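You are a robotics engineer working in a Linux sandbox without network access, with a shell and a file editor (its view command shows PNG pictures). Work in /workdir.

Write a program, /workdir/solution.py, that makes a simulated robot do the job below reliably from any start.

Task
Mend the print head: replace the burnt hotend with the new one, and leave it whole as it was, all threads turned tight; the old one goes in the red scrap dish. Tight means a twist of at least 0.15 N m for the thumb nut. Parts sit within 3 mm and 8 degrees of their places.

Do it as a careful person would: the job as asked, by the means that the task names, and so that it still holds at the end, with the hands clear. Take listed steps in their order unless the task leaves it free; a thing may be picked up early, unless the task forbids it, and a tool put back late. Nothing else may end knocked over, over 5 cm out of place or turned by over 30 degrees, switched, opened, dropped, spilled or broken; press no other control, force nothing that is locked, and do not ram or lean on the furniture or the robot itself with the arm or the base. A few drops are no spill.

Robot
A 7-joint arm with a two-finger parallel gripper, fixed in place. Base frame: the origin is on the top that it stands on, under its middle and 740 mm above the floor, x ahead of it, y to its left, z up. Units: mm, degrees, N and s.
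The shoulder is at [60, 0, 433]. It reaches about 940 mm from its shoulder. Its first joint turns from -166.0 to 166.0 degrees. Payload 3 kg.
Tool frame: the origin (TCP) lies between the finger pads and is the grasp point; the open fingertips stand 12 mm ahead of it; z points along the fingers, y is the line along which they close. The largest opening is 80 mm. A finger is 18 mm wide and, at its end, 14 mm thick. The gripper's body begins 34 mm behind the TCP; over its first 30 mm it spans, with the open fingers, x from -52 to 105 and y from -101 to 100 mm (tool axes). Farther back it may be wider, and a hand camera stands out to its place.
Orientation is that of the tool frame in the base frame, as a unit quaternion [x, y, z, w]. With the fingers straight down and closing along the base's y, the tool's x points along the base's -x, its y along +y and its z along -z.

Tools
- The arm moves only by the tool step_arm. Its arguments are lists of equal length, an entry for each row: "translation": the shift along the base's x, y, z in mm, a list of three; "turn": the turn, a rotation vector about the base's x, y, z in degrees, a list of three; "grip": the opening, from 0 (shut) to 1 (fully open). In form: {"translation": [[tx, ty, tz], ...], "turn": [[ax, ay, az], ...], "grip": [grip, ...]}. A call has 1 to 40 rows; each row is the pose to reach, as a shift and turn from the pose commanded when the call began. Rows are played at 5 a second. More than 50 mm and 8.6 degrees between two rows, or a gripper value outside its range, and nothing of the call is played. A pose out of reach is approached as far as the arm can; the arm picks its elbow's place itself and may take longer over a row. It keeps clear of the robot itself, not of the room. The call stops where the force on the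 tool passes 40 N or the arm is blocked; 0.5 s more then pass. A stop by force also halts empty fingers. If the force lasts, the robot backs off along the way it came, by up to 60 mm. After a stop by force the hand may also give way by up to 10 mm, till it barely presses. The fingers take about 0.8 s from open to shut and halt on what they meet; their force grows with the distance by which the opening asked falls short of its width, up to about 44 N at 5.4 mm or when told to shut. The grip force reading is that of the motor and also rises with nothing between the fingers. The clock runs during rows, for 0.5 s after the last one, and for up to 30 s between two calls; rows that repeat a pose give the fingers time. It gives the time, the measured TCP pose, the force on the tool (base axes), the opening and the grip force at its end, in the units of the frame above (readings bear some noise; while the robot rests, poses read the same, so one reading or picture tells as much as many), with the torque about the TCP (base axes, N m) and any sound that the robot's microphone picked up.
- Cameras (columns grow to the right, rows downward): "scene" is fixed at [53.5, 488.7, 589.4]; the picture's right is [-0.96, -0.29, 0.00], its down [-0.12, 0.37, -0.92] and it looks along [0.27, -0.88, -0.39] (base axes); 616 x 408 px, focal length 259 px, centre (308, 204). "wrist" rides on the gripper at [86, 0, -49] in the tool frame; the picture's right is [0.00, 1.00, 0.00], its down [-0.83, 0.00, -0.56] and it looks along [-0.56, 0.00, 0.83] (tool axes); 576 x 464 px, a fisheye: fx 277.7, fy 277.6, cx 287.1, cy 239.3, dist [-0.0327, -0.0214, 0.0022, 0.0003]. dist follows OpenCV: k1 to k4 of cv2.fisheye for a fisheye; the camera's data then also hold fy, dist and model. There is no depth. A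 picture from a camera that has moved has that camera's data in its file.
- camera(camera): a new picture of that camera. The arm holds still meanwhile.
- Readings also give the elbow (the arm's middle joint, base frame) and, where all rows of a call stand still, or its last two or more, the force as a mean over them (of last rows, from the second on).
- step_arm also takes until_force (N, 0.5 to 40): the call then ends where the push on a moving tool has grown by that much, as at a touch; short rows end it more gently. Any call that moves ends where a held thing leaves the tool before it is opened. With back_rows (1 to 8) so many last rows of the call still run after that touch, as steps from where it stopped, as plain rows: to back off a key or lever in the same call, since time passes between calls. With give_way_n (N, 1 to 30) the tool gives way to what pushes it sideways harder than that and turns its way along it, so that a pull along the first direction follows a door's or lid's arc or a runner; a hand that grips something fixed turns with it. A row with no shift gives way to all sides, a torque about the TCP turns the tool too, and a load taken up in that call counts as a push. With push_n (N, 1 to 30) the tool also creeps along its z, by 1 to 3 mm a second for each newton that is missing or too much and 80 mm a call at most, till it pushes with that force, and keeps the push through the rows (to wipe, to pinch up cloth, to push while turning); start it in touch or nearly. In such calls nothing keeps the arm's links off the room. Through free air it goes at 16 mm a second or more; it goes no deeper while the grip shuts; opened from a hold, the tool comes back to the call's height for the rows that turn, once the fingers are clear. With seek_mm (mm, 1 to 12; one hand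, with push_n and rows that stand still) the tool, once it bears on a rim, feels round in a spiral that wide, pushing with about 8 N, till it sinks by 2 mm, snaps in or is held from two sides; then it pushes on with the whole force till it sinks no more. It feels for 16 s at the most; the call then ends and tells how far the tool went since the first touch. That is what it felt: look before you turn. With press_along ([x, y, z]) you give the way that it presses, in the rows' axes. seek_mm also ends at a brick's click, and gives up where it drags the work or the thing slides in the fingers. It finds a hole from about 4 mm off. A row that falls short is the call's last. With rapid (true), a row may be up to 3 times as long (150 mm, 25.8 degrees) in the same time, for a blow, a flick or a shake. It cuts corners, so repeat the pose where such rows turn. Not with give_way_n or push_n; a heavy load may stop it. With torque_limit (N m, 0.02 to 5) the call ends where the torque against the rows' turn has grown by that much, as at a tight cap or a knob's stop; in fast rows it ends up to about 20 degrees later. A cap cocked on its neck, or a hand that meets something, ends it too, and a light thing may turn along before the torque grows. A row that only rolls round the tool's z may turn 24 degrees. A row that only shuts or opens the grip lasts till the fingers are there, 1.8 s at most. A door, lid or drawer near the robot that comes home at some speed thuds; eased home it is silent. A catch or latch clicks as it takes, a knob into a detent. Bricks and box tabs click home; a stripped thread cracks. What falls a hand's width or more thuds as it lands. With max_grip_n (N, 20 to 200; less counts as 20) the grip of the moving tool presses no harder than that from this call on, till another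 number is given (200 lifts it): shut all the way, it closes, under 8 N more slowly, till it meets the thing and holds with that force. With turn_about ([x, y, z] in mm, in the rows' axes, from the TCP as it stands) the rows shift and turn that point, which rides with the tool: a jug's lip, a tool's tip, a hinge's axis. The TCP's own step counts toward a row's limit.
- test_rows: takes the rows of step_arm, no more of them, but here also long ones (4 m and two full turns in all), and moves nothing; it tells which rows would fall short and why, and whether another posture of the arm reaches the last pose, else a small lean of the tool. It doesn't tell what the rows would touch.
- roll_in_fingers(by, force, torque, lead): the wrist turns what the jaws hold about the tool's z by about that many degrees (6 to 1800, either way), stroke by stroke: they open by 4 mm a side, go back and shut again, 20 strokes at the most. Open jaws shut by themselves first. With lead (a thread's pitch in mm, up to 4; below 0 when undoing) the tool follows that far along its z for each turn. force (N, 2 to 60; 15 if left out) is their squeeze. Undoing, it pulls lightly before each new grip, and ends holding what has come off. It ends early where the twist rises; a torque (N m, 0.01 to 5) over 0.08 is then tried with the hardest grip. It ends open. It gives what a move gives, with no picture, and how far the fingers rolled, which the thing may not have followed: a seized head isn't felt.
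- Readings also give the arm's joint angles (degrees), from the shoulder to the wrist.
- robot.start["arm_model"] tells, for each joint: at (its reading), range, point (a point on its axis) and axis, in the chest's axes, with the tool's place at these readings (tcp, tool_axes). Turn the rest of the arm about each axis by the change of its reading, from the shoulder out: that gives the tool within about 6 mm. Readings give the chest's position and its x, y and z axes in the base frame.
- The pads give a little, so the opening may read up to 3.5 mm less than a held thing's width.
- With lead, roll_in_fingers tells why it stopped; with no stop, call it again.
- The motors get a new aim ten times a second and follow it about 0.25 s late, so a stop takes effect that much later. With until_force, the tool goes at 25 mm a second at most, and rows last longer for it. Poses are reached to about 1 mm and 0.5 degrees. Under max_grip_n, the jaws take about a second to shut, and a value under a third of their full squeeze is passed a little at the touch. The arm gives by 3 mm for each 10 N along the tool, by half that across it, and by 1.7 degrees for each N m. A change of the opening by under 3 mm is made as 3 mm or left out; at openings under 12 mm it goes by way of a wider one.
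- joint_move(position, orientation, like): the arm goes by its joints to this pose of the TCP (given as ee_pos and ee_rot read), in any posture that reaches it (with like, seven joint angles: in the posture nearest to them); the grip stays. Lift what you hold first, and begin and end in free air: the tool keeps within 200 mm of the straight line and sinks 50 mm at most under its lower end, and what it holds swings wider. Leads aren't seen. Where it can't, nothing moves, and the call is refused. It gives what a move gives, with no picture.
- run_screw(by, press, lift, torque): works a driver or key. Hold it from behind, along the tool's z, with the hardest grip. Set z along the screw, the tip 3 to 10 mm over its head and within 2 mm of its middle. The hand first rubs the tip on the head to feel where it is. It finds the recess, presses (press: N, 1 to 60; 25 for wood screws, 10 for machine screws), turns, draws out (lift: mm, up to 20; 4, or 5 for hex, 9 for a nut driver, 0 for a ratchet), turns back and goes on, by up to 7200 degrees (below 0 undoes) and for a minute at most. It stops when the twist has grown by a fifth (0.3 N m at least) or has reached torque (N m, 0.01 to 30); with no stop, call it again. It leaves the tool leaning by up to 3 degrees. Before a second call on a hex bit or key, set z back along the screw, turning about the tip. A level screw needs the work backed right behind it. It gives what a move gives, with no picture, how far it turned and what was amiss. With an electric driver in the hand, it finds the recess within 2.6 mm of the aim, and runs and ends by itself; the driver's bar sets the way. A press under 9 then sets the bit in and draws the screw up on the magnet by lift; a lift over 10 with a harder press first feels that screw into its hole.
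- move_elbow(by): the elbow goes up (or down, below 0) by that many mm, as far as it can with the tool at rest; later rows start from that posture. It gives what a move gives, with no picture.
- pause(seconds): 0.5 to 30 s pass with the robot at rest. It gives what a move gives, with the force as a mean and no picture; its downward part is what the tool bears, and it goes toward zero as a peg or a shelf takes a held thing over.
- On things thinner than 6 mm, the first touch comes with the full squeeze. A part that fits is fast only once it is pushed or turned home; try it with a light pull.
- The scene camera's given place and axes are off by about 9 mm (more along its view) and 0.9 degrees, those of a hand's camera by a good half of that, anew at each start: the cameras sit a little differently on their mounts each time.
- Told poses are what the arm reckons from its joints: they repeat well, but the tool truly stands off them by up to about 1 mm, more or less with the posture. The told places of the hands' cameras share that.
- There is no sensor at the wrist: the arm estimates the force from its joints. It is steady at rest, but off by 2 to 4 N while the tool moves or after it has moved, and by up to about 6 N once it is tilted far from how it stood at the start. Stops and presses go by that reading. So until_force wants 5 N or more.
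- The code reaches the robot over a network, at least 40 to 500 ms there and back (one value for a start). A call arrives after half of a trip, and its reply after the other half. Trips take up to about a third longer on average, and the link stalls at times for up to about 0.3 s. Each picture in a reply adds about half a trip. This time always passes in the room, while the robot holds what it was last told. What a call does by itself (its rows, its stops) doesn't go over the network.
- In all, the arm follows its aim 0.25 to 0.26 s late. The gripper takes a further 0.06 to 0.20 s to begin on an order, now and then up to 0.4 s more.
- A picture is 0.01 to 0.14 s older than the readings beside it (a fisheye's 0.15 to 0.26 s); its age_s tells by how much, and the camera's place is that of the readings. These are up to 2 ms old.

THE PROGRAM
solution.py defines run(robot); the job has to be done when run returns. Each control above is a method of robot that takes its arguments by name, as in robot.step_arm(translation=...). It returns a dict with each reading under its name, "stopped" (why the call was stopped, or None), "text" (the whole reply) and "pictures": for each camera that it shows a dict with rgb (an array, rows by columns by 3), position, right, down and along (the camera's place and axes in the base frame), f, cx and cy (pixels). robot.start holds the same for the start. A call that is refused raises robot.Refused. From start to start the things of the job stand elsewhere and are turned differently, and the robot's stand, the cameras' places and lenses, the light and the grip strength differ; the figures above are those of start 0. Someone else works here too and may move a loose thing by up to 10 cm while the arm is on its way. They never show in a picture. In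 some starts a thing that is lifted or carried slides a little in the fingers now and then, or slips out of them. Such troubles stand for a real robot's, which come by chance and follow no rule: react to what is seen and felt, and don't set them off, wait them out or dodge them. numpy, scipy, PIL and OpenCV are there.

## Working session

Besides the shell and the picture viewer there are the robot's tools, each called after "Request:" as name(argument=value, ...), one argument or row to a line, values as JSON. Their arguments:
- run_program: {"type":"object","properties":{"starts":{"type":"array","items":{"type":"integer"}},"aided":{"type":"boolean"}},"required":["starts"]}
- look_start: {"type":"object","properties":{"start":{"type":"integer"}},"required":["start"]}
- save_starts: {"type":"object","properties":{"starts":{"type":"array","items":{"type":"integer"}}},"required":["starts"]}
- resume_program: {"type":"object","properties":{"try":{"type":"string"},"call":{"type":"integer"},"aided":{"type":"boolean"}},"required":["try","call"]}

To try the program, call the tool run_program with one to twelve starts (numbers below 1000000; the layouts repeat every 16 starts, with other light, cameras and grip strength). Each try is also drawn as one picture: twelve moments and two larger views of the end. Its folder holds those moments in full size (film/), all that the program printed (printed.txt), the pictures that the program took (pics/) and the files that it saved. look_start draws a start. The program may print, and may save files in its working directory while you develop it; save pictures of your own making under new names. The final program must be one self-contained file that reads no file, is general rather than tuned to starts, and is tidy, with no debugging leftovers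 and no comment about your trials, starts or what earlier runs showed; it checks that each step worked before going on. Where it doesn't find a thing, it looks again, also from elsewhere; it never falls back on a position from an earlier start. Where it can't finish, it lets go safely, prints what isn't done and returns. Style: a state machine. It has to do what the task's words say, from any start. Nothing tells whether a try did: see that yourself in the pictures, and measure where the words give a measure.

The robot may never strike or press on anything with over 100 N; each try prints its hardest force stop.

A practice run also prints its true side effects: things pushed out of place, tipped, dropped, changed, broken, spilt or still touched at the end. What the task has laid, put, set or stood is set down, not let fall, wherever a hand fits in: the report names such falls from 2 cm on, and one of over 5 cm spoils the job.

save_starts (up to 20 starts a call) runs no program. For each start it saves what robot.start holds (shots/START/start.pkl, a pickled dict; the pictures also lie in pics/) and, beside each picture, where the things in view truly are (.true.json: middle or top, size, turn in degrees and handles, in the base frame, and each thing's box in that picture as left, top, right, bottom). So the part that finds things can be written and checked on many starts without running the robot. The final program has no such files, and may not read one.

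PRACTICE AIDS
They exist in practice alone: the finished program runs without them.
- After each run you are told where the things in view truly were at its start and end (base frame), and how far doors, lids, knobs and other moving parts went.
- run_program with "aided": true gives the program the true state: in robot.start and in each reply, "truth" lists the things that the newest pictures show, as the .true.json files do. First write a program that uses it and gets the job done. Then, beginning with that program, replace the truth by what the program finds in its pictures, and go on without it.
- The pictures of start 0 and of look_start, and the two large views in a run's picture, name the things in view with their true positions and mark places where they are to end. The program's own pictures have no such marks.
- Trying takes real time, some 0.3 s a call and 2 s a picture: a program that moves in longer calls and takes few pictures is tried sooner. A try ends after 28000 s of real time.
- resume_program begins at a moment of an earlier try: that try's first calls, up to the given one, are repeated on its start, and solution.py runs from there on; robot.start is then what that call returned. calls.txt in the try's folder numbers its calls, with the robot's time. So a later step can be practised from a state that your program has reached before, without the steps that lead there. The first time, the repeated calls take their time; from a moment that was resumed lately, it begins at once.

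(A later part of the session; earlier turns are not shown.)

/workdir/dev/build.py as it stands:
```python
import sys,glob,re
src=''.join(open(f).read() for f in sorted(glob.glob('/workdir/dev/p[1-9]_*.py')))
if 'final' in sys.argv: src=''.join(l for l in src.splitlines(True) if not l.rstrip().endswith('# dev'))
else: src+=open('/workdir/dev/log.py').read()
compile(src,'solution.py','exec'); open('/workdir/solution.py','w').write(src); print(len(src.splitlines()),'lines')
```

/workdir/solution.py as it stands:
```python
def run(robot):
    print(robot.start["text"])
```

Request:
resume_program(
  try="070_start3153",
  call=118,
)

```text
start 3153: the program ran to its end; ended at 389 s after 0 calls; force stops 0; side effects: none; picture: runs/083_start3153/film.png
truly, at the start (base frame, mm): new hotend middle [17.0, 559.0, 11.0], turned -78.0 degrees; hotend clamp middle [164.0, 543.0, 67.0], turned 45.0 degrees; thumb nut middle [178.0, 557.0, 78.0], turned 45.0 degrees; fan duct middle [184.0, 523.0, 55.0], turned 45.0 degrees; burnt hotend middle [181.0, 526.0, 50.0], turned 45.0 degrees; red scrap dish inside top [327.0, 551.0, 4.0], turned 60.0 degrees; red scrap dish middle [327.0, 551.0, 14.0], turned 60.0 degrees
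truly, at the end (base frame, mm): new hotend middle [17.0, 559.0, 11.0], turned -78.0 degrees; hotend clamp middle [351.0, 357.0, 9.0], turned 45.0 degrees; thumb nut middle [293.0, 414.0, 10.0], turned 149.0 degrees; fan duct middle [195.0, 371.0, 21.0], turned 45.0 degrees; burnt hotend middle [325.0, 552.0, 15.0], turned 31.0 degrees; red scrap dish inside top [327.0, 551.0, 4.0], turned 60.0 degrees; red scrap dish middle [327.0, 551.0, 14.0], turned 60.0 degrees; stepper motor middle [546.0, 698.0, 31.0], turned 35.0 degrees; leaflet middle [29.0, 830.0, 133.0], turned 46.0 degrees
clock: 389.1
ee_pos: [323.2, 553.6, 127.3]
ee_rot: [0.867, -0.498, 0.0, -0.003]
ft_force: [-0.4, -0.7, -0.1]
moment: [0.17, -0.18, 0.11]
width: 80.1
grip_force: 0.0
joint angles: [37.9, 43.4, 26.4, 109.9, -33.0, 34.0, -34.4]
elbow: [250.9, 194.9, 612.0]
joints allow a turn about the tool's z of: [210.0, -190.0]
chest position: [0.0, 0.1, 433.1]
chest axes: [[1.0, 0.0, 0.0], [0.0, 1.0, 0.0], [0.0, 0.0, 1.0]]
```

Request:
resume_program(
  try="070_start3153",
  call=119,
)

```text
start 3153: the program ran to its end; ended at 391 s after 0 calls; force stops 0; side effects: none; picture: runs/084_start3153/film.png
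truly, at the start (base frame, mm): new hotend middle [17.0, 559.0, 11.0], turned -78.0 degrees; hotend clamp middle [164.0, 543.0, 67.0], turned 45.0 degrees; thumb nut middle [178.0, 557.0, 78.0], turned 45.0 degrees; fan duct middle [184.0, 523.0, 55.0], turned 45.0 degrees; burnt hotend middle [181.0, 526.0, 50.0], turned 45.0 degrees; red scrap dish inside top [327.0, 551.0, 4.0], turned 60.0 degrees; red scrap dish middle [327.0, 551.0, 14.0], turned 60.0 degrees
truly, at the end (base frame, mm): new hotend middle [17.0, 559.0, 11.0], turned -78.0 degrees; hotend clamp middle [351.0, 357.0, 9.0], turned 45.0 degrees; thumb nut middle [293.0, 414.0, 10.0], turned 149.0 degrees; fan duct middle [195.0, 371.0, 21.0], turned 45.0 degrees; burnt hotend middle [325.0, 552.0, 15.0], turned 31.0 degrees; red scrap dish inside top [327.0, 551.0, 4.0], turned 60.0 degrees; red scrap dish middle [327.0, 551.0, 14.0], turned 60.0 degrees; stepper motor middle [546.0, 698.0, 31.0], turned 35.0 degrees; leaflet middle [29.0, 830.0, 133.0], turned 46.0 degrees
clock: 390.7
ee_pos: [317.0, 568.6, 168.0]
ee_rot: [0.867, -0.499, 0.0, -0.002]
ft_force: [0.1, 0.0, -0.8]
moment: [-0.04, -0.12, -0.18]
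width: 80.1
grip_force: 0.0
joint angles: [37.4, 40.0, 29.2, 108.9, -30.2, 38.6, -35.3]
elbow: [240.9, 188.9, 629.0]
joints allow a turn about the tool's z of: [210.0, -190.0]
chest position: [0.0, 0.1, 433.1]
chest axes: [[1.0, 0.0, 0.0], [0.0, 1.0, 0.0], [0.0, 0.0, 1.0]]
```

Request:
resume_program(
  try="070_start3153",
  call=78,
)

```text
start 3153: the program ran to its end; ended at 309 s after 0 calls; force stops 0; side effects: ph nut is still touched; picture: runs/085_start3153/film.png
truly, at the start (base frame, mm): new hotend middle [17.0, 559.0, 11.0], turned -78.0 degrees; hotend clamp middle [164.0, 543.0, 67.0], turned 45.0 degrees; thumb nut middle [178.0, 557.0, 78.0], turned 45.0 degrees; fan duct middle [184.0, 523.0, 55.0], turned 45.0 degrees; burnt hotend middle [181.0, 526.0, 50.0], turned 45.0 degrees; red scrap dish inside top [327.0, 551.0, 4.0], turned 60.0 degrees; red scrap dish middle [327.0, 551.0, 14.0], turned 60.0 degrees
truly, at the end (base frame, mm): new hotend middle [17.0, 559.0, 11.0], turned -78.0 degrees; hotend clamp middle [164.0, 543.0, 67.0], turned 45.0 degrees; thumb nut middle [293.0, 414.0, 10.0], turned 149.0 degrees; fan duct middle [195.0, 371.0, 21.0], turned 45.0 degrees; burnt hotend middle [181.0, 526.0, 50.0], turned 45.0 degrees; red scrap dish inside top [327.0, 551.0, 4.0], turned 60.0 degrees; red scrap dish middle [327.0, 551.0, 14.0], turned 60.0 degrees; stepper motor middle [546.0, 698.0, 31.0], turned 35.0 degrees
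clock: 308.5
ee_pos: [293.0, 413.4, 22.7]
ee_rot: [0.923, -0.384, 0.0, 0.0]
ft_force: [-0.3, -1.4, 0.6]
moment: [0.17, -0.14, -0.01]
width: 22.8
grip_force: 42.9
joint angles: [41.3, 45.2, 11.0, 128.6, -49.5, 10.2, -36.8]
elbow: [260.9, 197.9, 598.0]
joints allow a turn about the tool's z of: [240.0, -180.0]
chest position: [0.0, 0.1, 433.1]
chest axes: [[1.0, 0.0, 0.0], [0.0, 1.0, 0.0], [0.0, 0.0, 1.0]]
stopped in row 13: the force on the tool changed by as much as was asked; the commanded pose now lies on the row's line, as far along as the tool got
```

Request:
resume_program(
  try="074_start3153",
  call=78,
)

```text
start 3153: the program ran to its end; ended at 309 s after 0 calls; force stops 0; side effects: ph nut is still touched; picture: runs/086_start3153/film.png
truly, at the start (base frame, mm): new hotend middle [17.0, 559.0, 11.0], turned -78.0 degrees; hotend clamp middle [164.0, 543.0, 67.0], turned 45.0 degrees; thumb nut middle [178.0, 557.0, 78.0], turned 45.0 degrees; fan duct middle [184.0, 523.0, 55.0], turned 45.0 degrees; burnt hotend middle [181.0, 526.0, 50.0], turned 45.0 degrees; red scrap dish inside top [327.0, 551.0, 4.0], turned 60.0 degrees; red scrap dish middle [327.0, 551.0, 14.0], turned 60.0 degrees
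truly, at the end (base frame, mm): new hotend middle [17.0, 559.0, 11.0], turned -78.0 degrees; hotend clamp middle [164.0, 543.0, 67.0], turned 45.0 degrees; thumb nut middle [293.0, 414.0, 10.0], turned 149.0 degrees; fan duct middle [195.0, 371.0, 21.0], turned 45.0 degrees; burnt hotend middle [181.0, 526.0, 50.0], turned 45.0 degrees; red scrap dish inside top [327.0, 551.0, 4.0], turned 60.0 degrees; red scrap dish middle [327.0, 551.0, 14.0], turned 60.0 degrees; stepper motor middle [546.0, 698.0, 31.0], turned 35.0 degrees
clock: 308.5
ee_pos: [293.0, 413.4, 22.7]
ee_rot: [0.923, -0.384, 0.0, 0.0]
ft_force: [-0.3, -1.4, 0.6]
moment: [0.17, -0.14, -0.01]
width: 22.8
grip_force: 42.9
joint angles: [41.3, 45.2, 11.0, 128.6, -49.5, 10.2, -36.8]
elbow: [260.9, 197.9, 598.0]
joints allow a turn about the tool's z of: [240.0, -180.0]
chest position: [0.0, 0.1, 433.1]
chest axes: [[1.0, 0.0, 0.0], [0.0, 1.0, 0.0], [0.0, 0.0, 1.0]]
stopped in row 13: the force on the tool changed by as much as was asked; the commanded pose now lies on the row's line, as far along as the tool got
```

```bash
cd /workdir; sed -n 55,82p runs/074_start3153/calls.txt | tr '\n' ';'; echo; sed -n 55,82p runs/084_start3153/calls.txt | tr '\n' ';'; echo; ls runs/070_start3153/pics | head -30
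```

```text
55 268.3 s step_arm;56 278.7 s roll_in_fingers;57 280.7 s step_arm;58 282.9 s step_arm;59 284.3 s step_arm;60 285.3 s test_rows;61 285.7 s test_rows;62 286.2 s test_rows;63 286.7 s test_rows;64 287.1 s test_rows;65 287.6 s test_rows;66 288.1 s test_rows;67 288.6 s test_rows;68 289.0 s test_rows;69 289.5 s test_rows;70 289.9 s test_rows;71 290.4 s test_rows;72 290.9 s test_rows;73 295.9 s step_arm;74 297.4 s step_arm;75 298.0 s camera;76 302.2 s step_arm;77 304.8 s step_arm;78 307.9 s step_arm;79 309.4 s step_arm;80 311.4 s step_arm;81 313.0 s step_arm;82 316.5 s step_arm;
55 268.3 s step_arm;56 278.7 s roll_in_fingers;57 280.7 s step_arm;58 282.9 s step_arm;59 284.3 s step_arm;60 285.3 s test_rows;61 285.7 s test_rows;62 286.2 s test_rows;63 286.7 s test_rows;64 287.1 s test_rows;65 287.6 s test_rows;66 288.1 s test_rows;67 288.6 s test_rows;68 289.0 s test_rows;69 289.5 s test_rows;70 289.9 s test_rows;71 290.4 s test_rows;72 290.9 s test_rows;73 295.9 s step_arm;74 297.4 s step_arm;75 298.0 s camera;76 302.2 s step_arm;77 304.8 s step_arm;78 307.9 s step_arm;79 309.4 s step_arm;80 311.4 s step_arm;81 313.0 s step_arm;82 316.5 s step_arm;
000_scene.json
000_scene.png
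000_wrist.json
000_wrist.png
005_wrist.json
005_wrist.png
007_wrist.json
007_wrist.png
010_wrist.json
010_wrist.png
014_wrist.json
014_wrist.png
019_wrist.json
019_wrist.png
024_wrist.json
024_wrist.png
028_wrist.json
028_wrist.png
035_wrist.json
035_wrist.png
044_wrist.json
044_wrist.png
059_wrist.json
059_wrist.png
094_wrist.json
094_wrist.png
106_wrist.json
106_wrist.png
114_wrist.json
114_wrist.png
```

```bash
cd /workdir/dev; python build.py; cat log.py | head -60; cat s.sh
```

```text
2242 lines


class Log:
    def __init__(s):
        import pickle, time
        s.pk = pickle; s.events = []; s.saves = {}; s.n = 0; s.job = None; s.calls = 0; s.truth = None; s.clock = 0; s.file = None
        np.set_printoptions(precision=2, suppress=True, linewidth=200)
    def out(s, *a):
        if s.file is None: s.file = open("log.txt", "w")
        print(*a, file=s.file, flush=True)
    def rel(s, f, t):
        d = inverse(f) @ t; return np.round(np.r_[d[:3, 3], turn_between(np.eye(4), d)], 2)
    def note(s, *a): s.out("   ", *[round(x, 2) if isinstance(x, float) else x for x in a])
    def call(s, arm, r):
        s.calls += 1; s.clock = r.get("clock")
        snd = [l for l in r["text"].split("\n") if l.startswith("sound") or "rolled" in l]
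        h = s.job.head if s.job and s.job.head is not None else np.eye(4)
        s.out("        .", s.calls - 1, s.clock, carry(inverse(h), arm.tool[:3, 3]).round(1), "yaw", round(tilt_and_yaw(inverse(h) @ arm.tool)[1]), "J3", arm.joints[2], "J7", arm.joints[6], "F", arm.force, "w", arm.width, arm.stopped[:90], *snd)
        if any(l.startswith("sound") for l in snd): s.note("SOUND", *snd)
    def picture(s, arm, p):
        s.calls += 1; s.n += 1
        d = {k: v for k, v in p.items() if k != "rgb"}
        s.events.append(dict(lens=d, tool=arm.tool, width=arm.width, mount=arm.mount, call=s.calls - 1, head=s.job.head, hold=s.job.hold, part=s.job.part and s.job.part.name, state=s.st,
                             things={t.name: (t.frame, t.place.name, t.seat) for t in (s.job.old, s.job.dish, *s.job.stack)}))
        s.pk.dump(s.events, open("events.pkl", "wb")); s.out("      pic", s.n - 1, "call", s.calls - 1)
    def state(s, job, st):
        s.job = job; s.st = st.value; s.out(st.value, job.part.name if job.part else "", "call", s.calls - 1, "t", s.clock)
        if st.value == "choose":
            s.saves[s.calls - 1] = dict(head=job.head, mount=job.arm.mount, votes=job.ground.votes.astype(np.int16), things={t.name: (t.frame, t.place.name, t.seat) for t in (job.old, job.dish, *job.stack)})
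            s.pk.dump(s.saves, open("saves.pkl", "wb"))
    def trouble(s, job, st):
        import traceback
        s.out("TROUBLE", traceback.format_exc().strip().split("\n")[-1]); return st
    def sighting(s, t, l, a, g):
        d = lambda g: (s.rel(s.job.head, g.frame), g.support, g.agreement, "" if g.sure else "UNSURE") if g else ("NONE",)
        s.note("sight", t.name, *d(g), *(("askew won; lying", *d(l)) if g is a and a else ("| askew", *d(a)) if a else ()))
    def held(s, job, v, g): s.note("held", job.part.name, s.rel(v.tool @ job.hold, g.frame), "vs usual", s.rel(v.tool @ inverse(job.part.kind.grip), g.frame), g.support, g.agreement, "" if g.sure else "UNSURE")
    def head(s, job, sup): s.note("head", s.rel(np.eye(4), job.head), "mount", s.rel(np.eye(4), job.arm.mount), np.array(sup))
    def seat(s, job, g): s.note("seat", job.part.name, s.rel(job.part.frame, g.frame), g.support, g.agreement, "" if g.sure else "UNSURE")
    def gripped(s, job): s.note("gripped", job.part.name, s.rel(job.part.frame, job.arm.tool @ job.hold), job.arm.width, job.arm.force)
    def down(s, job, t): s.note("down", s.rel(job.head, job.arm.tool @ job.hold))
    def dropped(s, job):
        s.note("dropped at", s.rel(job.head, job.part.frame))
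    def where(s, job): return s.rel(job.head @ job.part.kind.seat, job.arm.tool @ job.hold)
    def seated(s, job, goal): s.note("seated", job.part.name, s.where(job), "from goal", s.rel(goal @ job.hold, job.arm.tool @ job.hold), job.arm.force)
    def tried(s, job, goal): s.note("tried", s.rel(job.head @ job.part.kind.seat, goal @ job.hold)[[0, 1, 2, 5]], "->", s.where(job)[[0, 1, 2, 5]], job.arm.force)
    def walls(s, job, start, w): s.note("walls", np.array(w), s.where(job))
    def checked(s, job, p, g): s.note("checked", p.name, s.rel(job.head @ p.kind.seat, g.frame), g.support, g.agreement, "" if g.sure else "UNSURE")


LOG = Log()
#!/bin/bash
for d in /workdir/runs/$1*; do echo "== $d"; grep -v '^      pic' $d/log.txt | grep -v '^        \.' | grep -v '^choose\|^lift\|^    firm' | sed 's/  */ /g; s/<run_path>.//' | cut -c1-${2:-200}; done
```

Request:
run_program(
  starts=[3153,3170],
  aided=true,
)

```text
start 3153: the program ran to its end; ended at 893 s after 299 calls; force stops 0; side effects: none; picture: runs/087_start3153/film.png
truly, at the start (base frame, mm): new hotend middle [17.0, 559.0, 11.0], turned -78.0 degrees; hotend clamp middle [164.0, 543.0, 67.0], turned 45.0 degrees; thumb nut middle [178.0, 557.0, 78.0], turned 45.0 degrees; fan duct middle [184.0, 523.0, 55.0], turned 45.0 degrees; burnt hotend middle [181.0, 526.0, 50.0], turned 45.0 degrees; red scrap dish inside top [327.0, 551.0, 4.0], turned 60.0 degrees; red scrap dish middle [327.0, 551.0, 14.0], turned 60.0 degrees
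truly, at the end (base frame, mm): new hotend middle [181.0, 526.0, 50.0], turned 45.0 degrees; hotend clamp middle [164.0, 543.0, 67.0], turned 46.0 degrees; thumb nut middle [178.0, 557.0, 78.0], turned -164.0 degrees; fan duct middle [184.0, 523.0, 55.0], turned 45.0 degrees; burnt hotend middle [324.0, 552.0, 15.0], turned 30.0 degrees; red scrap dish inside top [327.0, 552.0, 4.0], turned 60.0 degrees; red scrap dish middle [327.0, 552.0, 14.0], turned 60.0 degrees; stepper motor middle [546.0, 698.0, 31.0], turned 35.0 degrees; leaflet middle [29.0, 830.0, 133.0], turned 46.0 degrees
Done: the head is whole with the new hotend, and the burnt one is in the dish.

start 3170: the program ran to its end; ended at 784 s after 300 calls; force stops 0; side effects: none; picture: runs/087_start3170/film.png
truly, at the start (base frame, mm): new hotend middle [276.0, 326.0, 11.0], turned 145.0 degrees; hotend clamp middle [550.0, 318.0, 67.0], turned 0.0 degrees; thumb nut middle [570.0, 318.0, 78.0], turned 0.0 degrees; fan duct middle [550.0, 289.0, 55.0], turned 0.0 degrees; burnt hotend middle [550.0, 294.0, 50.0], turned 0.0 degrees; red scrap dish inside top [765.0, 210.0, 4.0], turned 22.0 degrees; leaflet middle [433.0, 548.0, 133.0], turned 11.0 degrees
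truly, at the end (base frame, mm): new hotend middle [550.0, 294.0, 50.0], turned 0.0 degrees; hotend clamp middle [550.0, 318.0, 67.0], turned 0.0 degrees; thumb nut middle [570.0, 318.0, 78.0], turned 111.0 degrees; fan duct middle [550.0, 289.0, 55.0], turned 0.0 degrees; burnt hotend middle [762.0, 211.0, 15.0], turned -15.0 degrees; red scrap dish inside top [765.0, 210.0, 4.0], turned 22.0 degrees; red scrap dish middle [765.0, 210.0, 14.0], turned 22.0 degrees; leaflet middle [433.0, 548.0, 133.0], turned 11.0 degrees; stepper motor middle [930.0, 157.0, 31.0], turned -10.0 degrees
Done: the head is whole with the new hotend, and the burnt one is in the dish.
```

```bash
cd /workdir/runs; grep -n "" 087_start3153/log.txt | sed -n '/take_off thumb/,/take_off clamp/p' | sed 's/  */ /g' | cut -c1-190; echo; sed -n '/insert fan duct/,/verify/p' 087_start3170/log.txt | sed 's/  */ /g' | cut -c1-170; echo; sed -n '255,345p' 070_start3170/calls.txt | awk '{printf "%s:%s:%s ", $1,$2,substr($4,1,4)}'
```

```text
55:take_off thumb nut call 37 t 73.9
56: . 38 75.4 [-100.2 -120.2 130.3] yaw -270 J3 6.0 J7 -54.6 F [-0.1 0.4 -0.3] w 52.1 
57: . 39 77.6 [ 20.2 24.7 129.9] yaw -270 J3 8.3 J7 -49.8 F [ 0. -1.2 0.2] w 52.1 
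58: . 40 79.1 [ 20.5 23.9 122.2] yaw -270 J3 8.1 J7 -49.6 F [-0.4 -1.8 0.5] w 52.1 
59: . 41 80.7 [ 20.5 23.9 122.2] yaw 90 J3 8.0 J7 -49.1 F [-0.5 -1.7 0.6] w 40.2 
60: . 42 83.3 [20.2 24.2 91.9] yaw 90 J3 7.1 J7 -48.3 F [-0.6 -1. 1.4] w 40.2 
61: pic 9 call 43
62: seat thumb nut [-0.04 0.21 -0.25 0.3 -0.07 0.04] 0.71 0.89 
63: . 44 88.1 [20. 24.1 91.9] yaw -12 J3 -10.5 J7 32.5 F [ 0.7 -0.8 0.5] w 40.2 
64: . 45 140.4 [19.6 24. 95. ] yaw -192 J3 32.8 J7 -103.1 F [ 0.8 -1. 0.2] w 35.7 fingers rolled: -720.0
65: . 46 145.3 [20.5 23.5 94.1] yaw 11 J3 6.4 J7 29.5 F [-0.4 -1.4 0.3] w 35.7 
66: . 47 147.1 [19.5 23.9 93.7] yaw -12 J3 2.4 J7 48.1 F [ 0.1 -1.2 0.9] w 35.7 
67: . 48 199.7 [20.2 24. 96.1] yaw -193 J3 35.9 J7 -100.1 F [-0.7 -1. 0. ] w 35.7 fingers rolled: -720.0
68: . 49 204.7 [19.9 24.3 95.3] yaw 11 J3 10.3 J7 33.3 F [-0.1 -0.5 -0.7] w 35.7 
69: . 50 206.5 [20. 24.1 95.1] yaw -12 J3 6.1 J7 52.0 F [0.1 0.4 0. ] w 35.7 
70: . 51 258.9 [20. 23.9 97.4] yaw -192 J3 37.2 J7 -100.7 F [-0.1 0.4 -0.2] w 35.7 fingers rolled: -720.0
71: . 52 263.8 [20. 24.8 95.9] yaw 11 J3 10.8 J7 34.6 F [ 1.9 -0.4 -0.5] w 35.7 
72: . 53 265.6 [19.7 24. 95.1] yaw -12 J3 6.8 J7 52.8 F [-0.1 -0.7 -0.8] w 35.7 
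73: . 54 275.9 [ 20. 25. 100.7] yaw -102 J3 48.1 J7 -185.1 F [ 0.6 -0.9 -1.1] w 22.8 it has come off its thread and is still held fingers rolled: -270.0
74: . 55 277.9 [ 20.1 25. 100.7] yaw -102 J3 48.1 J7 -185.1 F [ 0.4 -1. -1.1] w 22.8 
75: gripped thumb nut [ 0.08 0.94 8.7 0.03 0.37 168.01] 22.8 [ 0.4 -1. -1.1]
76:lift thumb nut call 55 t 277.9
77: . 56 280.1 [ 20. 25.1 120.9] yaw -102 J3 50.2 J7 -186.0 F [ 0.1 -1.6 -0.7] w 22.8 
78: . 57 281.5 [ 20. 25.1 120.8] yaw -102 J3 50.2 J7 -186.0 F [ 0.2 -1.5 -0.6] w 22.8 
79:park thumb nut call 57 t 281.5
80: . 58 293.5 [ 2.5 -120.9 82.5] yaw -254 J3 22.5 J7 -52.2 F [0.3 0.4 0. ] w 22.8 
81: . 59 295.1 [ -0. -135.4 78. ] yaw -270 J3 19.0 J7 -40.2 F [-0.9 0.2 -0.2] w 22.8 
82: pic 10 call 60
83: firm [ 0.01 1.94 0.6 -0.11 -0.08 14.98] 0.64 0.9 moved [-0.06 0.36 2.38 1.67 -0.25 15.57] 0.73 0.92
84: held thumb nut [-0.06 0.36 2.38 1.67 -0.25 15.57] vs usual [-0.06 0.36 -3.12 1.67 -0.25 15.57] 0.73 0.92 
85: sight fan duct [-101.1 -118.88 -0.17 0.01 -0.01 0.13] 0.64 0.8 
86: reviewed fan duct 0.1 TABLE
87: . 61 299.2 [ -0.8 -159.9 75.8] yaw -270 J3 18.0 J7 -41.7 F [-0.1 0.6 0.1] w 22.8 
88: . 62 301.6 [ 0.1 -160.3 44. ] yaw 90 J3 13.8 J7 -39.1 F [-0.3 0. 1.4] w 22.8 
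89: . 63 305.3 [ 0.8 -160.6 22.7] yaw 90 J3 11.4 J7 -37.6 F [-0.6 -2.3 0.8] w 22.8 stopped in row 13: the force on the tool changed by as much as was asked; the commanded po
90: down [ 0.71 -160.22 1.06 1.62 -0.03 15.53]
91: . 64 306.8 [ 0.8 -160.5 22.6] yaw 90 J3 11.3 J7 -37.5 F [-0.8 -1.9 -0.3] w 34.6 
92: . 65 308.8 [ 0.5 -160.3 52.5] yaw 90 J3 14.9 J7 -39.7 F [-0.8 -0.6 -0.1] w 34.6 
93:choose thumb nut call 65 t 308.8
94:take_off clamp call 65 t 308.8

insert fan duct call 233 t 733.3
 . 234 735.9 [ -0.2 -4.9 125.3] yaw -270 J3 20.2 J7 -41.8 F [-1.5 2.4 -0.6] w 41.0 
 pic 33 call 235
 firm [-0.45 0. -0.22 0.15 0.05 0.25] 0.57 0.76 moved [-0.51 0.12 -0.24 0.33 0.15 0.49] 0.58 0.75
 held fan duct [-0.45 0. -0.22 0.15 0.05 0.25] vs usual [-0.65 -0.17 -0.25 0.15 0.06 0.21] 0.57 0.76 
 . 236 739.4 [ 0.4 -4.9 65.5] yaw 90 J3 15.7 J7 -39.0 F [-2.7 0.6 1.5] w 41.0 
 . 237 741.6 [ 0.9 -4.4 60.8] yaw 90 J3 15.3 J7 -38.8 F [-2.9 2.1 2.9] w 41.0 
 tried [ 0.05 -0.12 -0.86 0.17] -> [0.28 0.47 0.55 0.13] [-2.9 2.1 2.9]
 . 238 743.4 [ 0.3 -4.7 59.6] yaw 90 J3 15.2 J7 -38.8 F [-8.7 -2.4 18.6] w 41.0 
 press -1.2 0.21 [-8.7 -2.4 18.6]
 . 239 745.6 [ 0.3 -4.7 59.6] yaw 90 J3 15.3 J7 -38.8 F [-3.7 0.6 -3.7] w 41.0 
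 pull 0.0 [-3.7 0.6 -3.7]
 . 240 747.8 [ 0.3 -4.7 59.6] yaw 90 J3 15.2 J7 -38.7 F [-13.2 -4.7 19.9] w 41.0 
 press -1.2 0.21 [-13.2 -4.7 19.9]
 . 241 749.3 [ 0.3 -4.7 59.6] yaw 90 J3 15.2 J7 -38.7 F [-4.7 0.1 2.5] w 41.0 
 seated fan duct [-0.32 0.17 -0.65 0.32 0.06 0.13] from goal [-0.37 0.29 0.21 0.18 0.07 -0.04] [-4.7 0.1 2.5]
 . 242 750.5 [ 0.3 -4.9 59.2] yaw 90 J3 15.2 J7 -38.7 F [-2.2 1.1 1.5] w 52.9 
 . 243 751.9 [-0.1 -4.3 88.6] yaw 90 J3 17.3 J7 -39.8 F [-2. 2.6 -2.2] w 52.9 
verify fan duct call 243 t 751.9

255:723.9:step 256:725.5:step 257:725.5:came 258:727.5:test 259:729.9:step 260:732.9:step 261:733.0:came 262:734.0:test 263:735.2:step 264:738.0:step 265:739.8:step 266:741.8:step 267:743.0:step 268:745.4:step 269:745.5:came 270:749.1:step 271:750.1:step 272:751.1:step 273:752.1:step 274:754.4:step 275:755.4:step 276:757.2:step 277:758.2:step 278:759.2:step 279:760.2:step 280:761.1:step 281:763.6:step 282:764.6:step 283:766.2:step 284:767.2:step 285:768.2:step 286:770.0:step 287:771.0:step 288:772.0:step 289:773.0:step 290:774.0:step 291:776.3:step 292:777.2:step 293:778.2:step 294:780.2:step 295:781.2:step 296:782.2:step 297:783.2:step 298:784.2:step 299:786.3:step 300:787.5:step 301:788.5:step 302:789.5:step 303:790.5:step 304:792.2:step 305:793.2:step 306:794.2:step 307:795.2:step 308:796.2:step 309:797.6:step 310:798.6:step 311:800.4:step 312:801.4:step 313:802.4:step 314:803.4:step 315:804.8:step 316:805.8:step 317:806.7:step 318:807.7:step 319:808.7:step 320:810.9:step 321:812.9:step 322:814.1:step 323:814.7:test 324:814.8:test 325:817.2:step 326:817.3:came 327:818.9:step 328:821.0:step 329:824.2:step 330:825.4:step 331:827.0:step 332:828.4:step 333:828.5:test 334:829.6:step 335:830.6:step 336:830.7:came 337:831.8:test 338:832.8:step 339:835.7:step 340:835.8:came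 341:836.8:test 342:838.0:step 343:840.8:step 344:842.7:step 345:844.7:step 
```

```bash
cd /workdir/dev; python build.py final; cmp ../solution.py bak3/final2.py && cmp ../solution.py ../runs/070_start3000/solution.py && echo "identical to the tried final"
```

```text
2165 lines
identical to the tried final
```

Request:
run_program(
  starts=[3204,3221,3238,3255,3272,3289,3306,3323,3340,3357,3374,3391],
)

```text
start 3204: the program ran to its end; ended at 863 s after 317 calls; force stops 0; side effects: none; picture: runs/088_start3204/film.png
truly, at the start (base frame, mm): new hotend middle [166.0, 705.0, 11.0], turned -66.0 degrees; hotend clamp middle [199.0, 649.0, 67.0], turned 45.0 degrees; thumb nut middle [213.0, 663.0, 78.0], turned 45.0 degrees; fan duct middle [220.0, 629.0, 55.0], turned 45.0 degrees; burnt hotend middle [216.0, 632.0, 50.0], turned 45.0 degrees; red scrap dish inside top [348.0, 731.0, 4.0], turned 56.0 degrees
truly, at the end (base frame, mm): new hotend middle [217.0, 632.0, 50.0], turned 45.0 degrees; hotend clamp middle [199.0, 649.0, 67.0], turned 45.0 degrees; thumb nut middle [213.0, 663.0, 78.0], turned -160.0 degrees; fan duct middle [220.0, 629.0, 55.0], turned 45.0 degrees; burnt hotend middle [337.0, 716.0, 15.0], turned 29.0 degrees; red scrap dish inside top [349.0, 731.0, 4.0], turned 56.0 degrees; red scrap dish middle [349.0, 731.0, 14.0], turned 56.0 degrees; leaflet middle [-38.0, 758.0, 133.0], turned 40.0 degrees; stepper motor middle [582.0, 804.0, 31.0], turned 35.0 degrees
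new hotend, insert: it has to be taken anew
Done: the head is whole with the new hotend, and the burnt one is in the dish.

start 3221: the program ran to its end; ended at 931 s after 316 calls; force stops 0; side effects: none; picture: runs/088_start3221/film.png
truly, at the start (base frame, mm): new hotend middle [27.0, 523.0, 11.0], turned -135.0 degrees; hotend clamp middle [164.0, 614.0, 67.0], turned 45.0 degrees; thumb nut middle [178.0, 628.0, 78.0], turned 45.0 degrees; fan duct middle [184.0, 593.0, 55.0], turned 45.0 degrees; burnt hotend middle [181.0, 597.0, 50.0], turned 45.0 degrees; red scrap dish inside top [324.0, 768.0, 4.0], turned 60.0 degrees; leaflet middle [-1.0, 805.0, 133.0], turned 58.0 degrees
truly, at the end (base frame, mm): new hotend middle [181.0, 597.0, 50.0], turned 45.0 degrees; hotend clamp middle [164.0, 614.0, 67.0], turned 45.0 degrees; thumb nut middle [178.0, 628.0, 78.0], turned -152.0 degrees; fan duct middle [184.0, 593.0, 55.0], turned 45.0 degrees; burnt hotend middle [314.0, 749.0, 15.0], turned 15.0 degrees; red scrap dish inside top [324.0, 768.0, 4.0], turned 60.0 degrees; red scrap dish middle [324.0, 768.0, 14.0], turned 60.0 degrees; leaflet middle [-1.0, 805.0, 133.0], turned 58.0 degrees; stepper motor middle [546.0, 769.0, 31.0], turned 35.0 degrees
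new hotend, insert: it has to be taken anew
Done: the head is whole with the new hotend, and the burnt one is in the dish.

start 3238: the program ran to its end; ended at 804 s after 318 calls; force stops 0; side effects: none; picture: runs/088_start3238/film.png
truly, at the start (base frame, mm): new hotend middle [78.0, 475.0, 11.0], turned -159.0 degrees; hotend clamp middle [128.0, 578.0, 67.0], turned 45.0 degrees; thumb nut middle [143.0, 593.0, 78.0], turned 45.0 degrees; fan duct middle [149.0, 558.0, 55.0], turned 45.0 degrees; burnt hotend middle [145.0, 562.0, 50.0], turned 45.0 degrees; red scrap dish inside top [256.0, 643.0, 4.0], turned 62.0 degrees
truly, at the end (base frame, mm): new hotend middle [146.0, 562.0, 50.0], turned 45.0 degrees; hotend clamp middle [128.0, 579.0, 67.0], turned 45.0 degrees; thumb nut middle [143.0, 593.0, 78.0], turned 30.0 degrees; fan duct middle [149.0, 558.0, 55.0], turned 45.0 degrees; burnt hotend middle [253.0, 643.0, 15.0], turned 31.0 degrees; red scrap dish inside top [256.0, 643.0, 4.0], turned 62.0 degrees; red scrap dish middle [256.0, 643.0, 14.0], turned 62.0 degrees; leaflet middle [-15.0, 742.0, 133.0], turned 50.0 degrees; stepper motor middle [511.0, 733.0, 31.0], turned 35.0 degrees
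new hotend, insert: it has to be taken anew
Done: the head is whole with the new hotend, and the burnt one is in the dish.

start 3255: the program ran to its end; ended at 779 s after 284 calls; force stops 0; side effects: none; picture: runs/088_start3255/film.png
truly, at the start (base frame, mm): new hotend middle [220.0, 470.0, 11.0], turned 16.0 degrees; hotend clamp middle [93.0, 543.0, 67.0], turned 45.0 degrees; thumb nut middle [107.0, 557.0, 78.0], turned 45.0 degrees; fan duct middle [114.0, 523.0, 55.0], turned 45.0 degrees; burnt hotend middle [110.0, 526.0, 50.0], turned 45.0 degrees; red scrap dish inside top [261.0, 672.0, 4.0], turned 76.0 degrees; red scrap dish middle [261.0, 672.0, 14.0], turned 76.0 degrees
truly, at the end (base frame, mm): new hotend middle [111.0, 526.0, 50.0], turned 45.0 degrees; hotend clamp middle [94.0, 544.0, 67.0], turned 45.0 degrees; thumb nut middle [107.0, 557.0, 78.0], turned -14.0 degrees; fan duct middle [114.0, 523.0, 55.0], turned 45.0 degrees; burnt hotend middle [260.0, 671.0, 15.0], turned 30.0 degrees; red scrap dish inside top [261.0, 673.0, 4.0], turned 76.0 degrees; red scrap dish middle [261.0, 673.0, 14.0], turned 76.0 degrees; leaflet middle [-33.0, 805.0, 133.0], turned 51.0 degrees; stepper motor middle [476.0, 698.0, 31.0], turned 35.0 degrees
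Done: the head is whole with the new hotend, and the burnt one is in the dish.

start 3272: the program ran to its end; ended at 808 s after 302 calls; force stops 0; side effects: none; picture: runs/088_start3272/film.png
truly, at the start (base frame, mm): new hotend middle [485.0, 101.0, 11.0], turned -13.0 degrees; hotend clamp middle [600.0, 218.0, 67.0], turned 0.0 degrees; thumb nut middle [620.0, 218.0, 78.0], turned 0.0 degrees; fan duct middle [600.0, 189.0, 55.0], turned 0.0 degrees; burnt hotend middle [600.0, 194.0, 50.0], turned 0.0 degrees; red scrap dish inside top [826.0, 132.0, 4.0], turned 27.0 degrees
truly, at the end (base frame, mm): new hotend middle [600.0, 194.0, 50.0], turned 0.0 degrees; hotend clamp middle [601.0, 218.0, 67.0], turned 0.0 degrees; thumb nut middle [620.0, 218.0, 78.0], turned 158.0 degrees; fan duct middle [600.0, 189.0, 55.0], turned 0.0 degrees; burnt hotend middle [825.0, 134.0, 15.0], turned -44.0 degrees; red scrap dish inside top [826.0, 132.0, 4.0], turned 27.0 degrees; red scrap dish middle [826.0, 132.0, 14.0], turned 27.0 degrees; leaflet middle [512.0, 406.0, 133.0], turned -6.0 degrees; stepper motor middle [980.0, 57.0, 31.0], turned -10.0 degrees
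Done: the head is whole with the new hotend, and the burnt one is in the dish.

start 3289: the program ran to its end; ended at 811 s after 285 calls; force stops 0; side effects: none; picture: runs/088_start3289/film.png
truly, at the start (base frame, mm): new hotend middle [223.0, 346.0, 11.0], turned 100.0 degrees; hotend clamp middle [450.0, 318.0, 67.0], turned 0.0 degrees; thumb nut middle [470.0, 318.0, 78.0], turned 0.0 degrees; fan duct middle [450.0, 289.0, 55.0], turned 0.0 degrees; burnt hotend middle [450.0, 294.0, 50.0], turned 0.0 degrees; red scrap dish inside top [701.0, 201.0, 4.0], turned -29.0 degrees; leaflet middle [477.0, 593.0, 133.0], turned 3.0 degrees; red scrap dish middle [701.0, 201.0, 14.0], turned -29.0 degrees
truly, at the end (base frame, mm): new hotend middle [450.0, 294.0, 50.0], turned 0.0 degrees; hotend clamp middle [450.0, 319.0, 67.0], turned 0.0 degrees; thumb nut middle [470.0, 318.0, 78.0], turned -83.0 degrees; fan duct middle [450.0, 289.0, 55.0], turned 0.0 degrees; burnt hotend middle [702.0, 204.0, 15.0], turned -15.0 degrees; red scrap dish inside top [701.0, 201.0, 4.0], turned -29.0 degrees; red scrap dish middle [701.0, 201.0, 14.0], turned -29.0 degrees; leaflet middle [477.0, 593.0, 133.0], turned 3.0 degrees; stepper motor middle [830.0, 157.0, 31.0], turned -10.0 degrees
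Done: the head is whole with the new hotend, and the burnt one is in the dish.

start 3306: the program ran to its end; ended at 924 s after 313 calls; force stops 0; side effects: none; picture: runs/088_start3306/film.png
truly, at the start (base frame, mm): new hotend middle [59.0, 417.0, 11.0], turned 114.0 degrees; hotend clamp middle [129.0, 508.0, 67.0], turned 45.0 degrees; thumb nut middle [143.0, 522.0, 78.0], turned 45.0 degrees; fan duct middle [149.0, 487.0, 55.0], turned 45.0 degrees; burnt hotend middle [146.0, 491.0, 50.0], turned 45.0 degrees; red scrap dish inside top [268.0, 583.0, 4.0], turned 59.0 degrees; red scrap dish middle [268.0, 583.0, 14.0], turned 59.0 degrees; stepper motor middle [511.0, 663.0, 31.0], turned 35.0 degrees
truly, at the end (base frame, mm): new hotend middle [146.0, 491.0, 50.0], turned 45.0 degrees; hotend clamp middle [129.0, 508.0, 67.0], turned 45.0 degrees; thumb nut middle [143.0, 522.0, 78.0], turned -27.0 degrees; fan duct middle [149.0, 487.0, 55.0], turned 45.0 degrees; burnt hotend middle [265.0, 583.0, 15.0], turned 30.0 degrees; red scrap dish inside top [268.0, 583.0, 4.0], turned 59.0 degrees; red scrap dish middle [268.0, 583.0, 14.0], turned 59.0 degrees; leaflet middle [-54.0, 608.0, 133.0], turned 48.0 degrees; stepper motor middle [511.0, 663.0, 31.0], turned 35.0 degrees
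thumb nut, insert: it has to be taken anew
Done: the head is whole with the new hotend, and the burnt one is in the dish.

start 3323: the program ran to its end; ended at 782 s after 292 calls; force stops 0; side effects: none; picture: runs/088_start3323/film.png
truly, at the start (base frame, mm): new hotend middle [48.0, 363.0, 11.0], turned 24.0 degrees; hotend clamp middle [128.0, 578.0, 67.0], turned 45.0 degrees; thumb nut middle [143.0, 593.0, 78.0], turned 45.0 degrees; fan duct middle [149.0, 558.0, 55.0], turned 45.0 degrees; burnt hotend middle [145.0, 562.0, 50.0], turned 45.0 degrees; red scrap dish inside top [343.0, 750.0, 4.0], turned 74.0 degrees; leaflet middle [-59.0, 682.0, 133.0], turned 51.0 degrees; filament spool middle [-510.0, 382.0, 32.0], turned 45.0 degrees
truly, at the end (base frame, mm): new hotend middle [146.0, 562.0, 50.0], turned 45.0 degrees; hotend clamp middle [129.0, 579.0, 67.0], turned 45.0 degrees; thumb nut middle [143.0, 593.0, 78.0], turned 30.0 degrees; fan duct middle [149.0, 558.0, 55.0], turned 45.0 degrees; burnt hotend middle [333.0, 733.0, 15.0], turned 1.0 degrees; red scrap dish inside top [343.0, 750.0, 4.0], turned 74.0 degrees; leaflet middle [-59.0, 682.0, 133.0], turned 51.0 degrees; red scrap dish middle [343.0, 750.0, 14.0], turned 74.0 degrees; stepper motor middle [511.0, 733.0, 31.0], turned 35.0 degrees
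Done: the head is whole with the new hotend, and the burnt one is in the dish.

start 3340: the program ran to its end; ended at 814 s after 296 calls; force stops 0; side effects: none; picture: runs/088_start3340/film.png
truly, at the start (base frame, mm): new hotend middle [78.0, 435.0, 11.0], turned 170.0 degrees; hotend clamp middle [164.0, 543.0, 67.0], turned 45.0 degrees; thumb nut middle [178.0, 557.0, 78.0], turned 45.0 degrees; fan duct middle [184.0, 523.0, 55.0], turned 45.0 degrees; burnt hotend middle [181.0, 526.0, 50.0], turned 45.0 degrees; red scrap dish inside top [274.0, 789.0, 4.0], turned 55.0 degrees; leaflet middle [-92.0, 624.0, 133.0], turned 36.0 degrees; red scrap dish middle [274.0, 789.0, 14.0], turned 55.0 degrees
truly, at the end (base frame, mm): new hotend middle [181.0, 527.0, 50.0], turned 45.0 degrees; hotend clamp middle [164.0, 543.0, 67.0], turned 45.0 degrees; thumb nut middle [178.0, 557.0, 78.0], turned -157.0 degrees; fan duct middle [184.0, 523.0, 55.0], turned 45.0 degrees; burnt hotend middle [262.0, 772.0, 15.0], turned 0.0 degrees; red scrap dish inside top [274.0, 789.0, 4.0], turned 55.0 degrees; leaflet middle [-92.0, 624.0, 133.0], turned 36.0 degrees; red scrap dish middle [274.0, 789.0, 14.0], turned 55.0 degrees; stepper motor middle [546.0, 698.0, 31.0], turned 35.0 degrees
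Done: the head is whole with the new hotend, and the burnt one is in the dish.

start 3357: the program ran to its end; ended at 968 s after 384 calls; force stops 0; side effects: none; picture: runs/088_start3357/film.png
truly, at the start (base frame, mm): new hotend middle [148.0, 611.0, 11.0], turned -123.0 degrees; hotend clamp middle [235.0, 614.0, 67.0], turned 45.0 degrees; thumb nut middle [249.0, 628.0, 78.0], turned 45.0 degrees; fan duct middle [255.0, 593.0, 55.0], turned 45.0 degrees; burnt hotend middle [252.0, 597.0, 50.0], turned 45.0 degrees; red scrap dish inside top [330.0, 750.0, 4.0], turned 74.0 degrees; red scrap dish middle [330.0, 750.0, 14.0], turned 74.0 degrees
truly, at the end (base frame, mm): new hotend middle [251.0, 597.0, 50.0], turned 45.0 degrees; hotend clamp middle [235.0, 614.0, 67.0], turned 45.0 degrees; thumb nut middle [249.0, 628.0, 78.0], turned 154.0 degrees; fan duct middle [255.0, 593.0, 55.0], turned 45.0 degrees; burnt hotend middle [327.0, 741.0, 15.0], turned 30.0 degrees; red scrap dish inside top [334.0, 758.0, 4.0], turned 75.0 degrees; red scrap dish middle [334.0, 758.0, 14.0], turned 75.0 degrees; leaflet middle [101.0, 818.0, 133.0], turned 41.0 degrees; stepper motor middle [617.0, 769.0, 31.0], turned 35.0 degrees
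burnt hotend, discard: it has slipped out of the fingers
new hotend, insert: it has to be taken anew
new hotend, verify: the new hotend does not sit right
Done: the head is whole with the new hotend, and the burnt one is in the dish.

start 3374: the program ran to its end; ended at 868 s after 303 calls; force stops 0; side effects: none; picture: runs/088_start3374/film.png
truly, at the start (base frame, mm): new hotend middle [241.0, 370.0, 11.0], turned -80.0 degrees; hotend clamp middle [450.0, 268.0, 67.0], turned 0.0 degrees; thumb nut middle [470.0, 268.0, 78.0], turned 0.0 degrees; fan duct middle [450.0, 239.0, 55.0], turned 0.0 degrees; burnt hotend middle [450.0, 244.0, 50.0], turned 0.0 degrees; red scrap dish inside top [617.0, 252.0, 4.0], turned -17.0 degrees
truly, at the end (base frame, mm): new hotend middle [450.0, 244.0, 50.0], turned 0.0 degrees; hotend clamp middle [450.0, 268.0, 67.0], turned 0.0 degrees; thumb nut middle [470.0, 268.0, 78.0], turned 160.0 degrees; fan duct middle [450.0, 239.0, 55.0], turned 0.0 degrees; burnt hotend middle [615.0, 253.0, 15.0], turned -15.0 degrees; red scrap dish inside top [617.0, 252.0, 4.0], turned -17.0 degrees; red scrap dish middle [617.0, 252.0, 14.0], turned -17.0 degrees; leaflet middle [514.0, 559.0, 133.0], turned 7.0 degrees; stepper motor middle [830.0, 107.0, 31.0], turned -10.0 degrees
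Done: the head is whole with the new hotend, and the burnt one is in the dish.

start 3391: the program ran to its end; ended at 860 s after 329 calls; force stops 0; side effects: none; picture: runs/088_start3391/film.png
truly, at the start (base frame, mm): new hotend middle [120.0, 507.0, 11.0], turned -162.0 degrees; hotend clamp middle [270.0, 579.0, 67.0], turned 45.0 degrees; thumb nut middle [284.0, 593.0, 78.0], turned 45.0 degrees; fan duct middle [290.0, 558.0, 55.0], turned 45.0 degrees; burnt hotend middle [287.0, 562.0, 50.0], turned 45.0 degrees; red scrap dish inside top [487.0, 704.0, 4.0], turned 27.0 degrees; leaflet middle [71.0, 691.0, 133.0], turned 46.0 degrees
truly, at the end (base frame, mm): new hotend middle [287.0, 562.0, 50.0], turned 45.0 degrees; hotend clamp middle [270.0, 579.0, 67.0], turned 45.0 degrees; thumb nut middle [284.0, 593.0, 78.0], turned 168.0 degrees; fan duct middle [290.0, 558.0, 55.0], turned 45.0 degrees; burnt hotend middle [475.0, 684.0, 15.0], turned 15.0 degrees; red scrap dish inside top [487.0, 704.0, 4.0], turned 27.0 degrees; red scrap dish middle [487.0, 704.0, 14.0], turned 27.0 degrees; leaflet middle [71.0, 691.0, 133.0], turned 46.0 degrees; stepper motor middle [652.0, 734.0, 31.0], turned 35.0 degrees
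new hotend, insert: it has to be taken anew
Done: the head is whole with the new hotend, and the burnt one is in the dish.
```

View /workdir/runs/088_start3357/film.png

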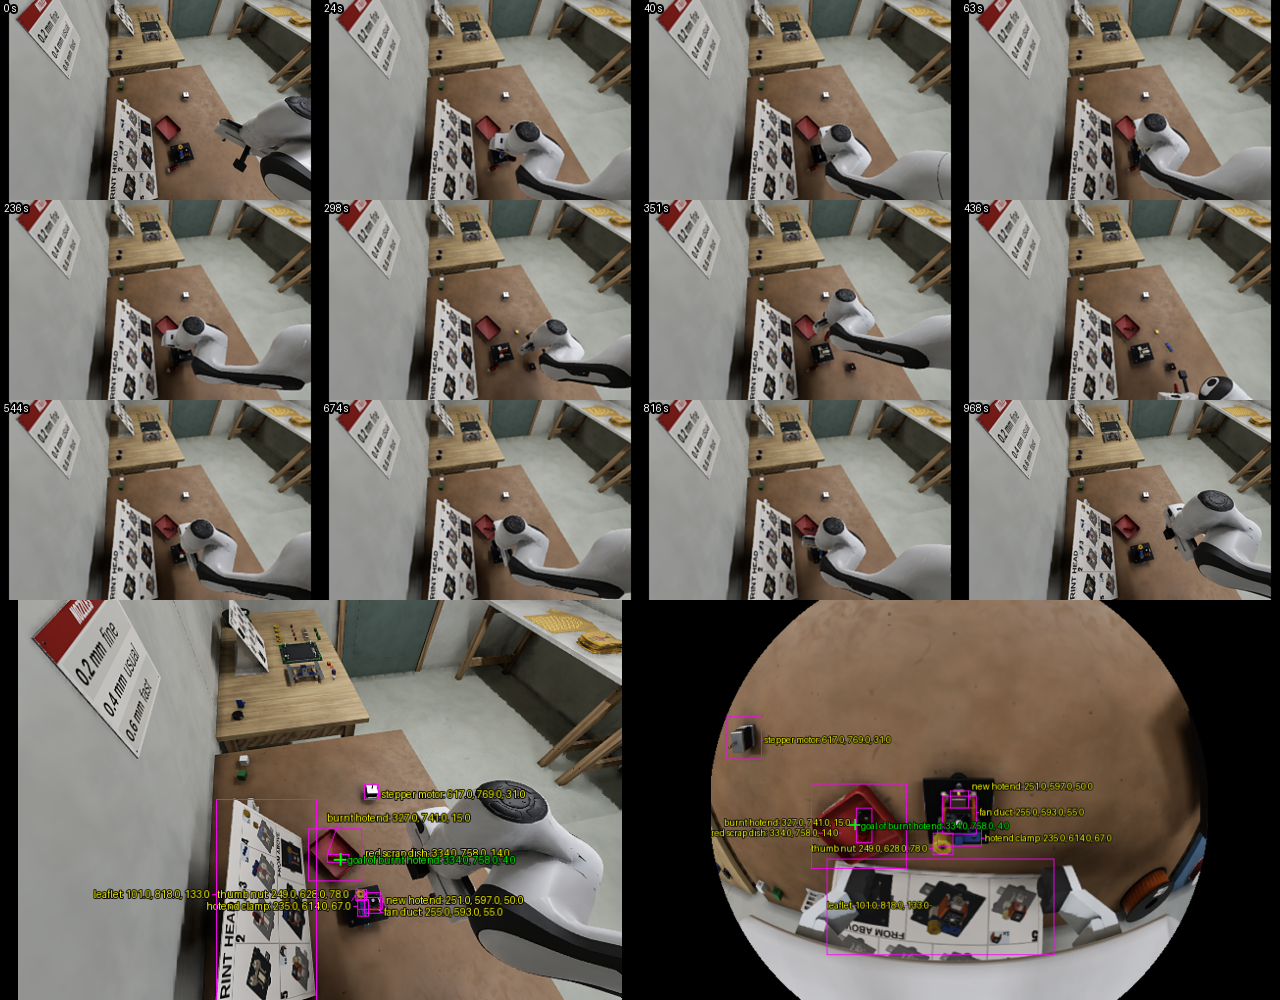

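```bash
cd /workdir; python - <<'E'
import glob, cv2, numpy as np
tiles=[]
for d in sorted(glob.glob('runs/070_*'))+sorted(glob.glob('runs/088_*')):
    p=sorted(glob.glob(d+'/pics/*_wrist.png'))[-1]
    im=cv2.imread(p)[130:350,170:410].copy()
    cv2.putText(im,d[-4:],(4,16),0,0.55,(0,255,255),2)
    tiles.append(im)
cv2.imwrite('view/ends24.png',np.vstack([np.hstack(tiles[i:i+6]) for i in range(0,24,6)]))
E
for d in runs/070_* runs/088_*; do grep -v '^Done' $d/printed.txt | sed "s|^|${d##*start} |"; done; grep -l '^Done' runs/070_*/printed.txt runs/088_*/printed.txt | wc -l; cmp solution.py runs/088_start3391/solution.py && echo "solution.py is the tried final"
```

```text
3051 thumb nut, park: it has slipped out of the fingers
3085 fan duct, lift: it has slipped out of the fingers
3085 new hotend, insert: it has to be taken anew
3119 new hotend, insert: it has to be taken anew
3170 fan duct, insert: it does not go in
3187 new hotend, insert: it has to be taken anew
3204 new hotend, insert: it has to be taken anew
3221 new hotend, insert: it has to be taken anew
3238 new hotend, insert: it has to be taken anew
3306 thumb nut, insert: it has to be taken anew
3357 burnt hotend, discard: it has slipped out of the fingers
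3357 new hotend, insert: it has to be taken anew
3357 new hotend, verify: the new hotend does not sit right
3391 new hotend, insert: it has to be taken anew
24
solution.py is the tried final
```

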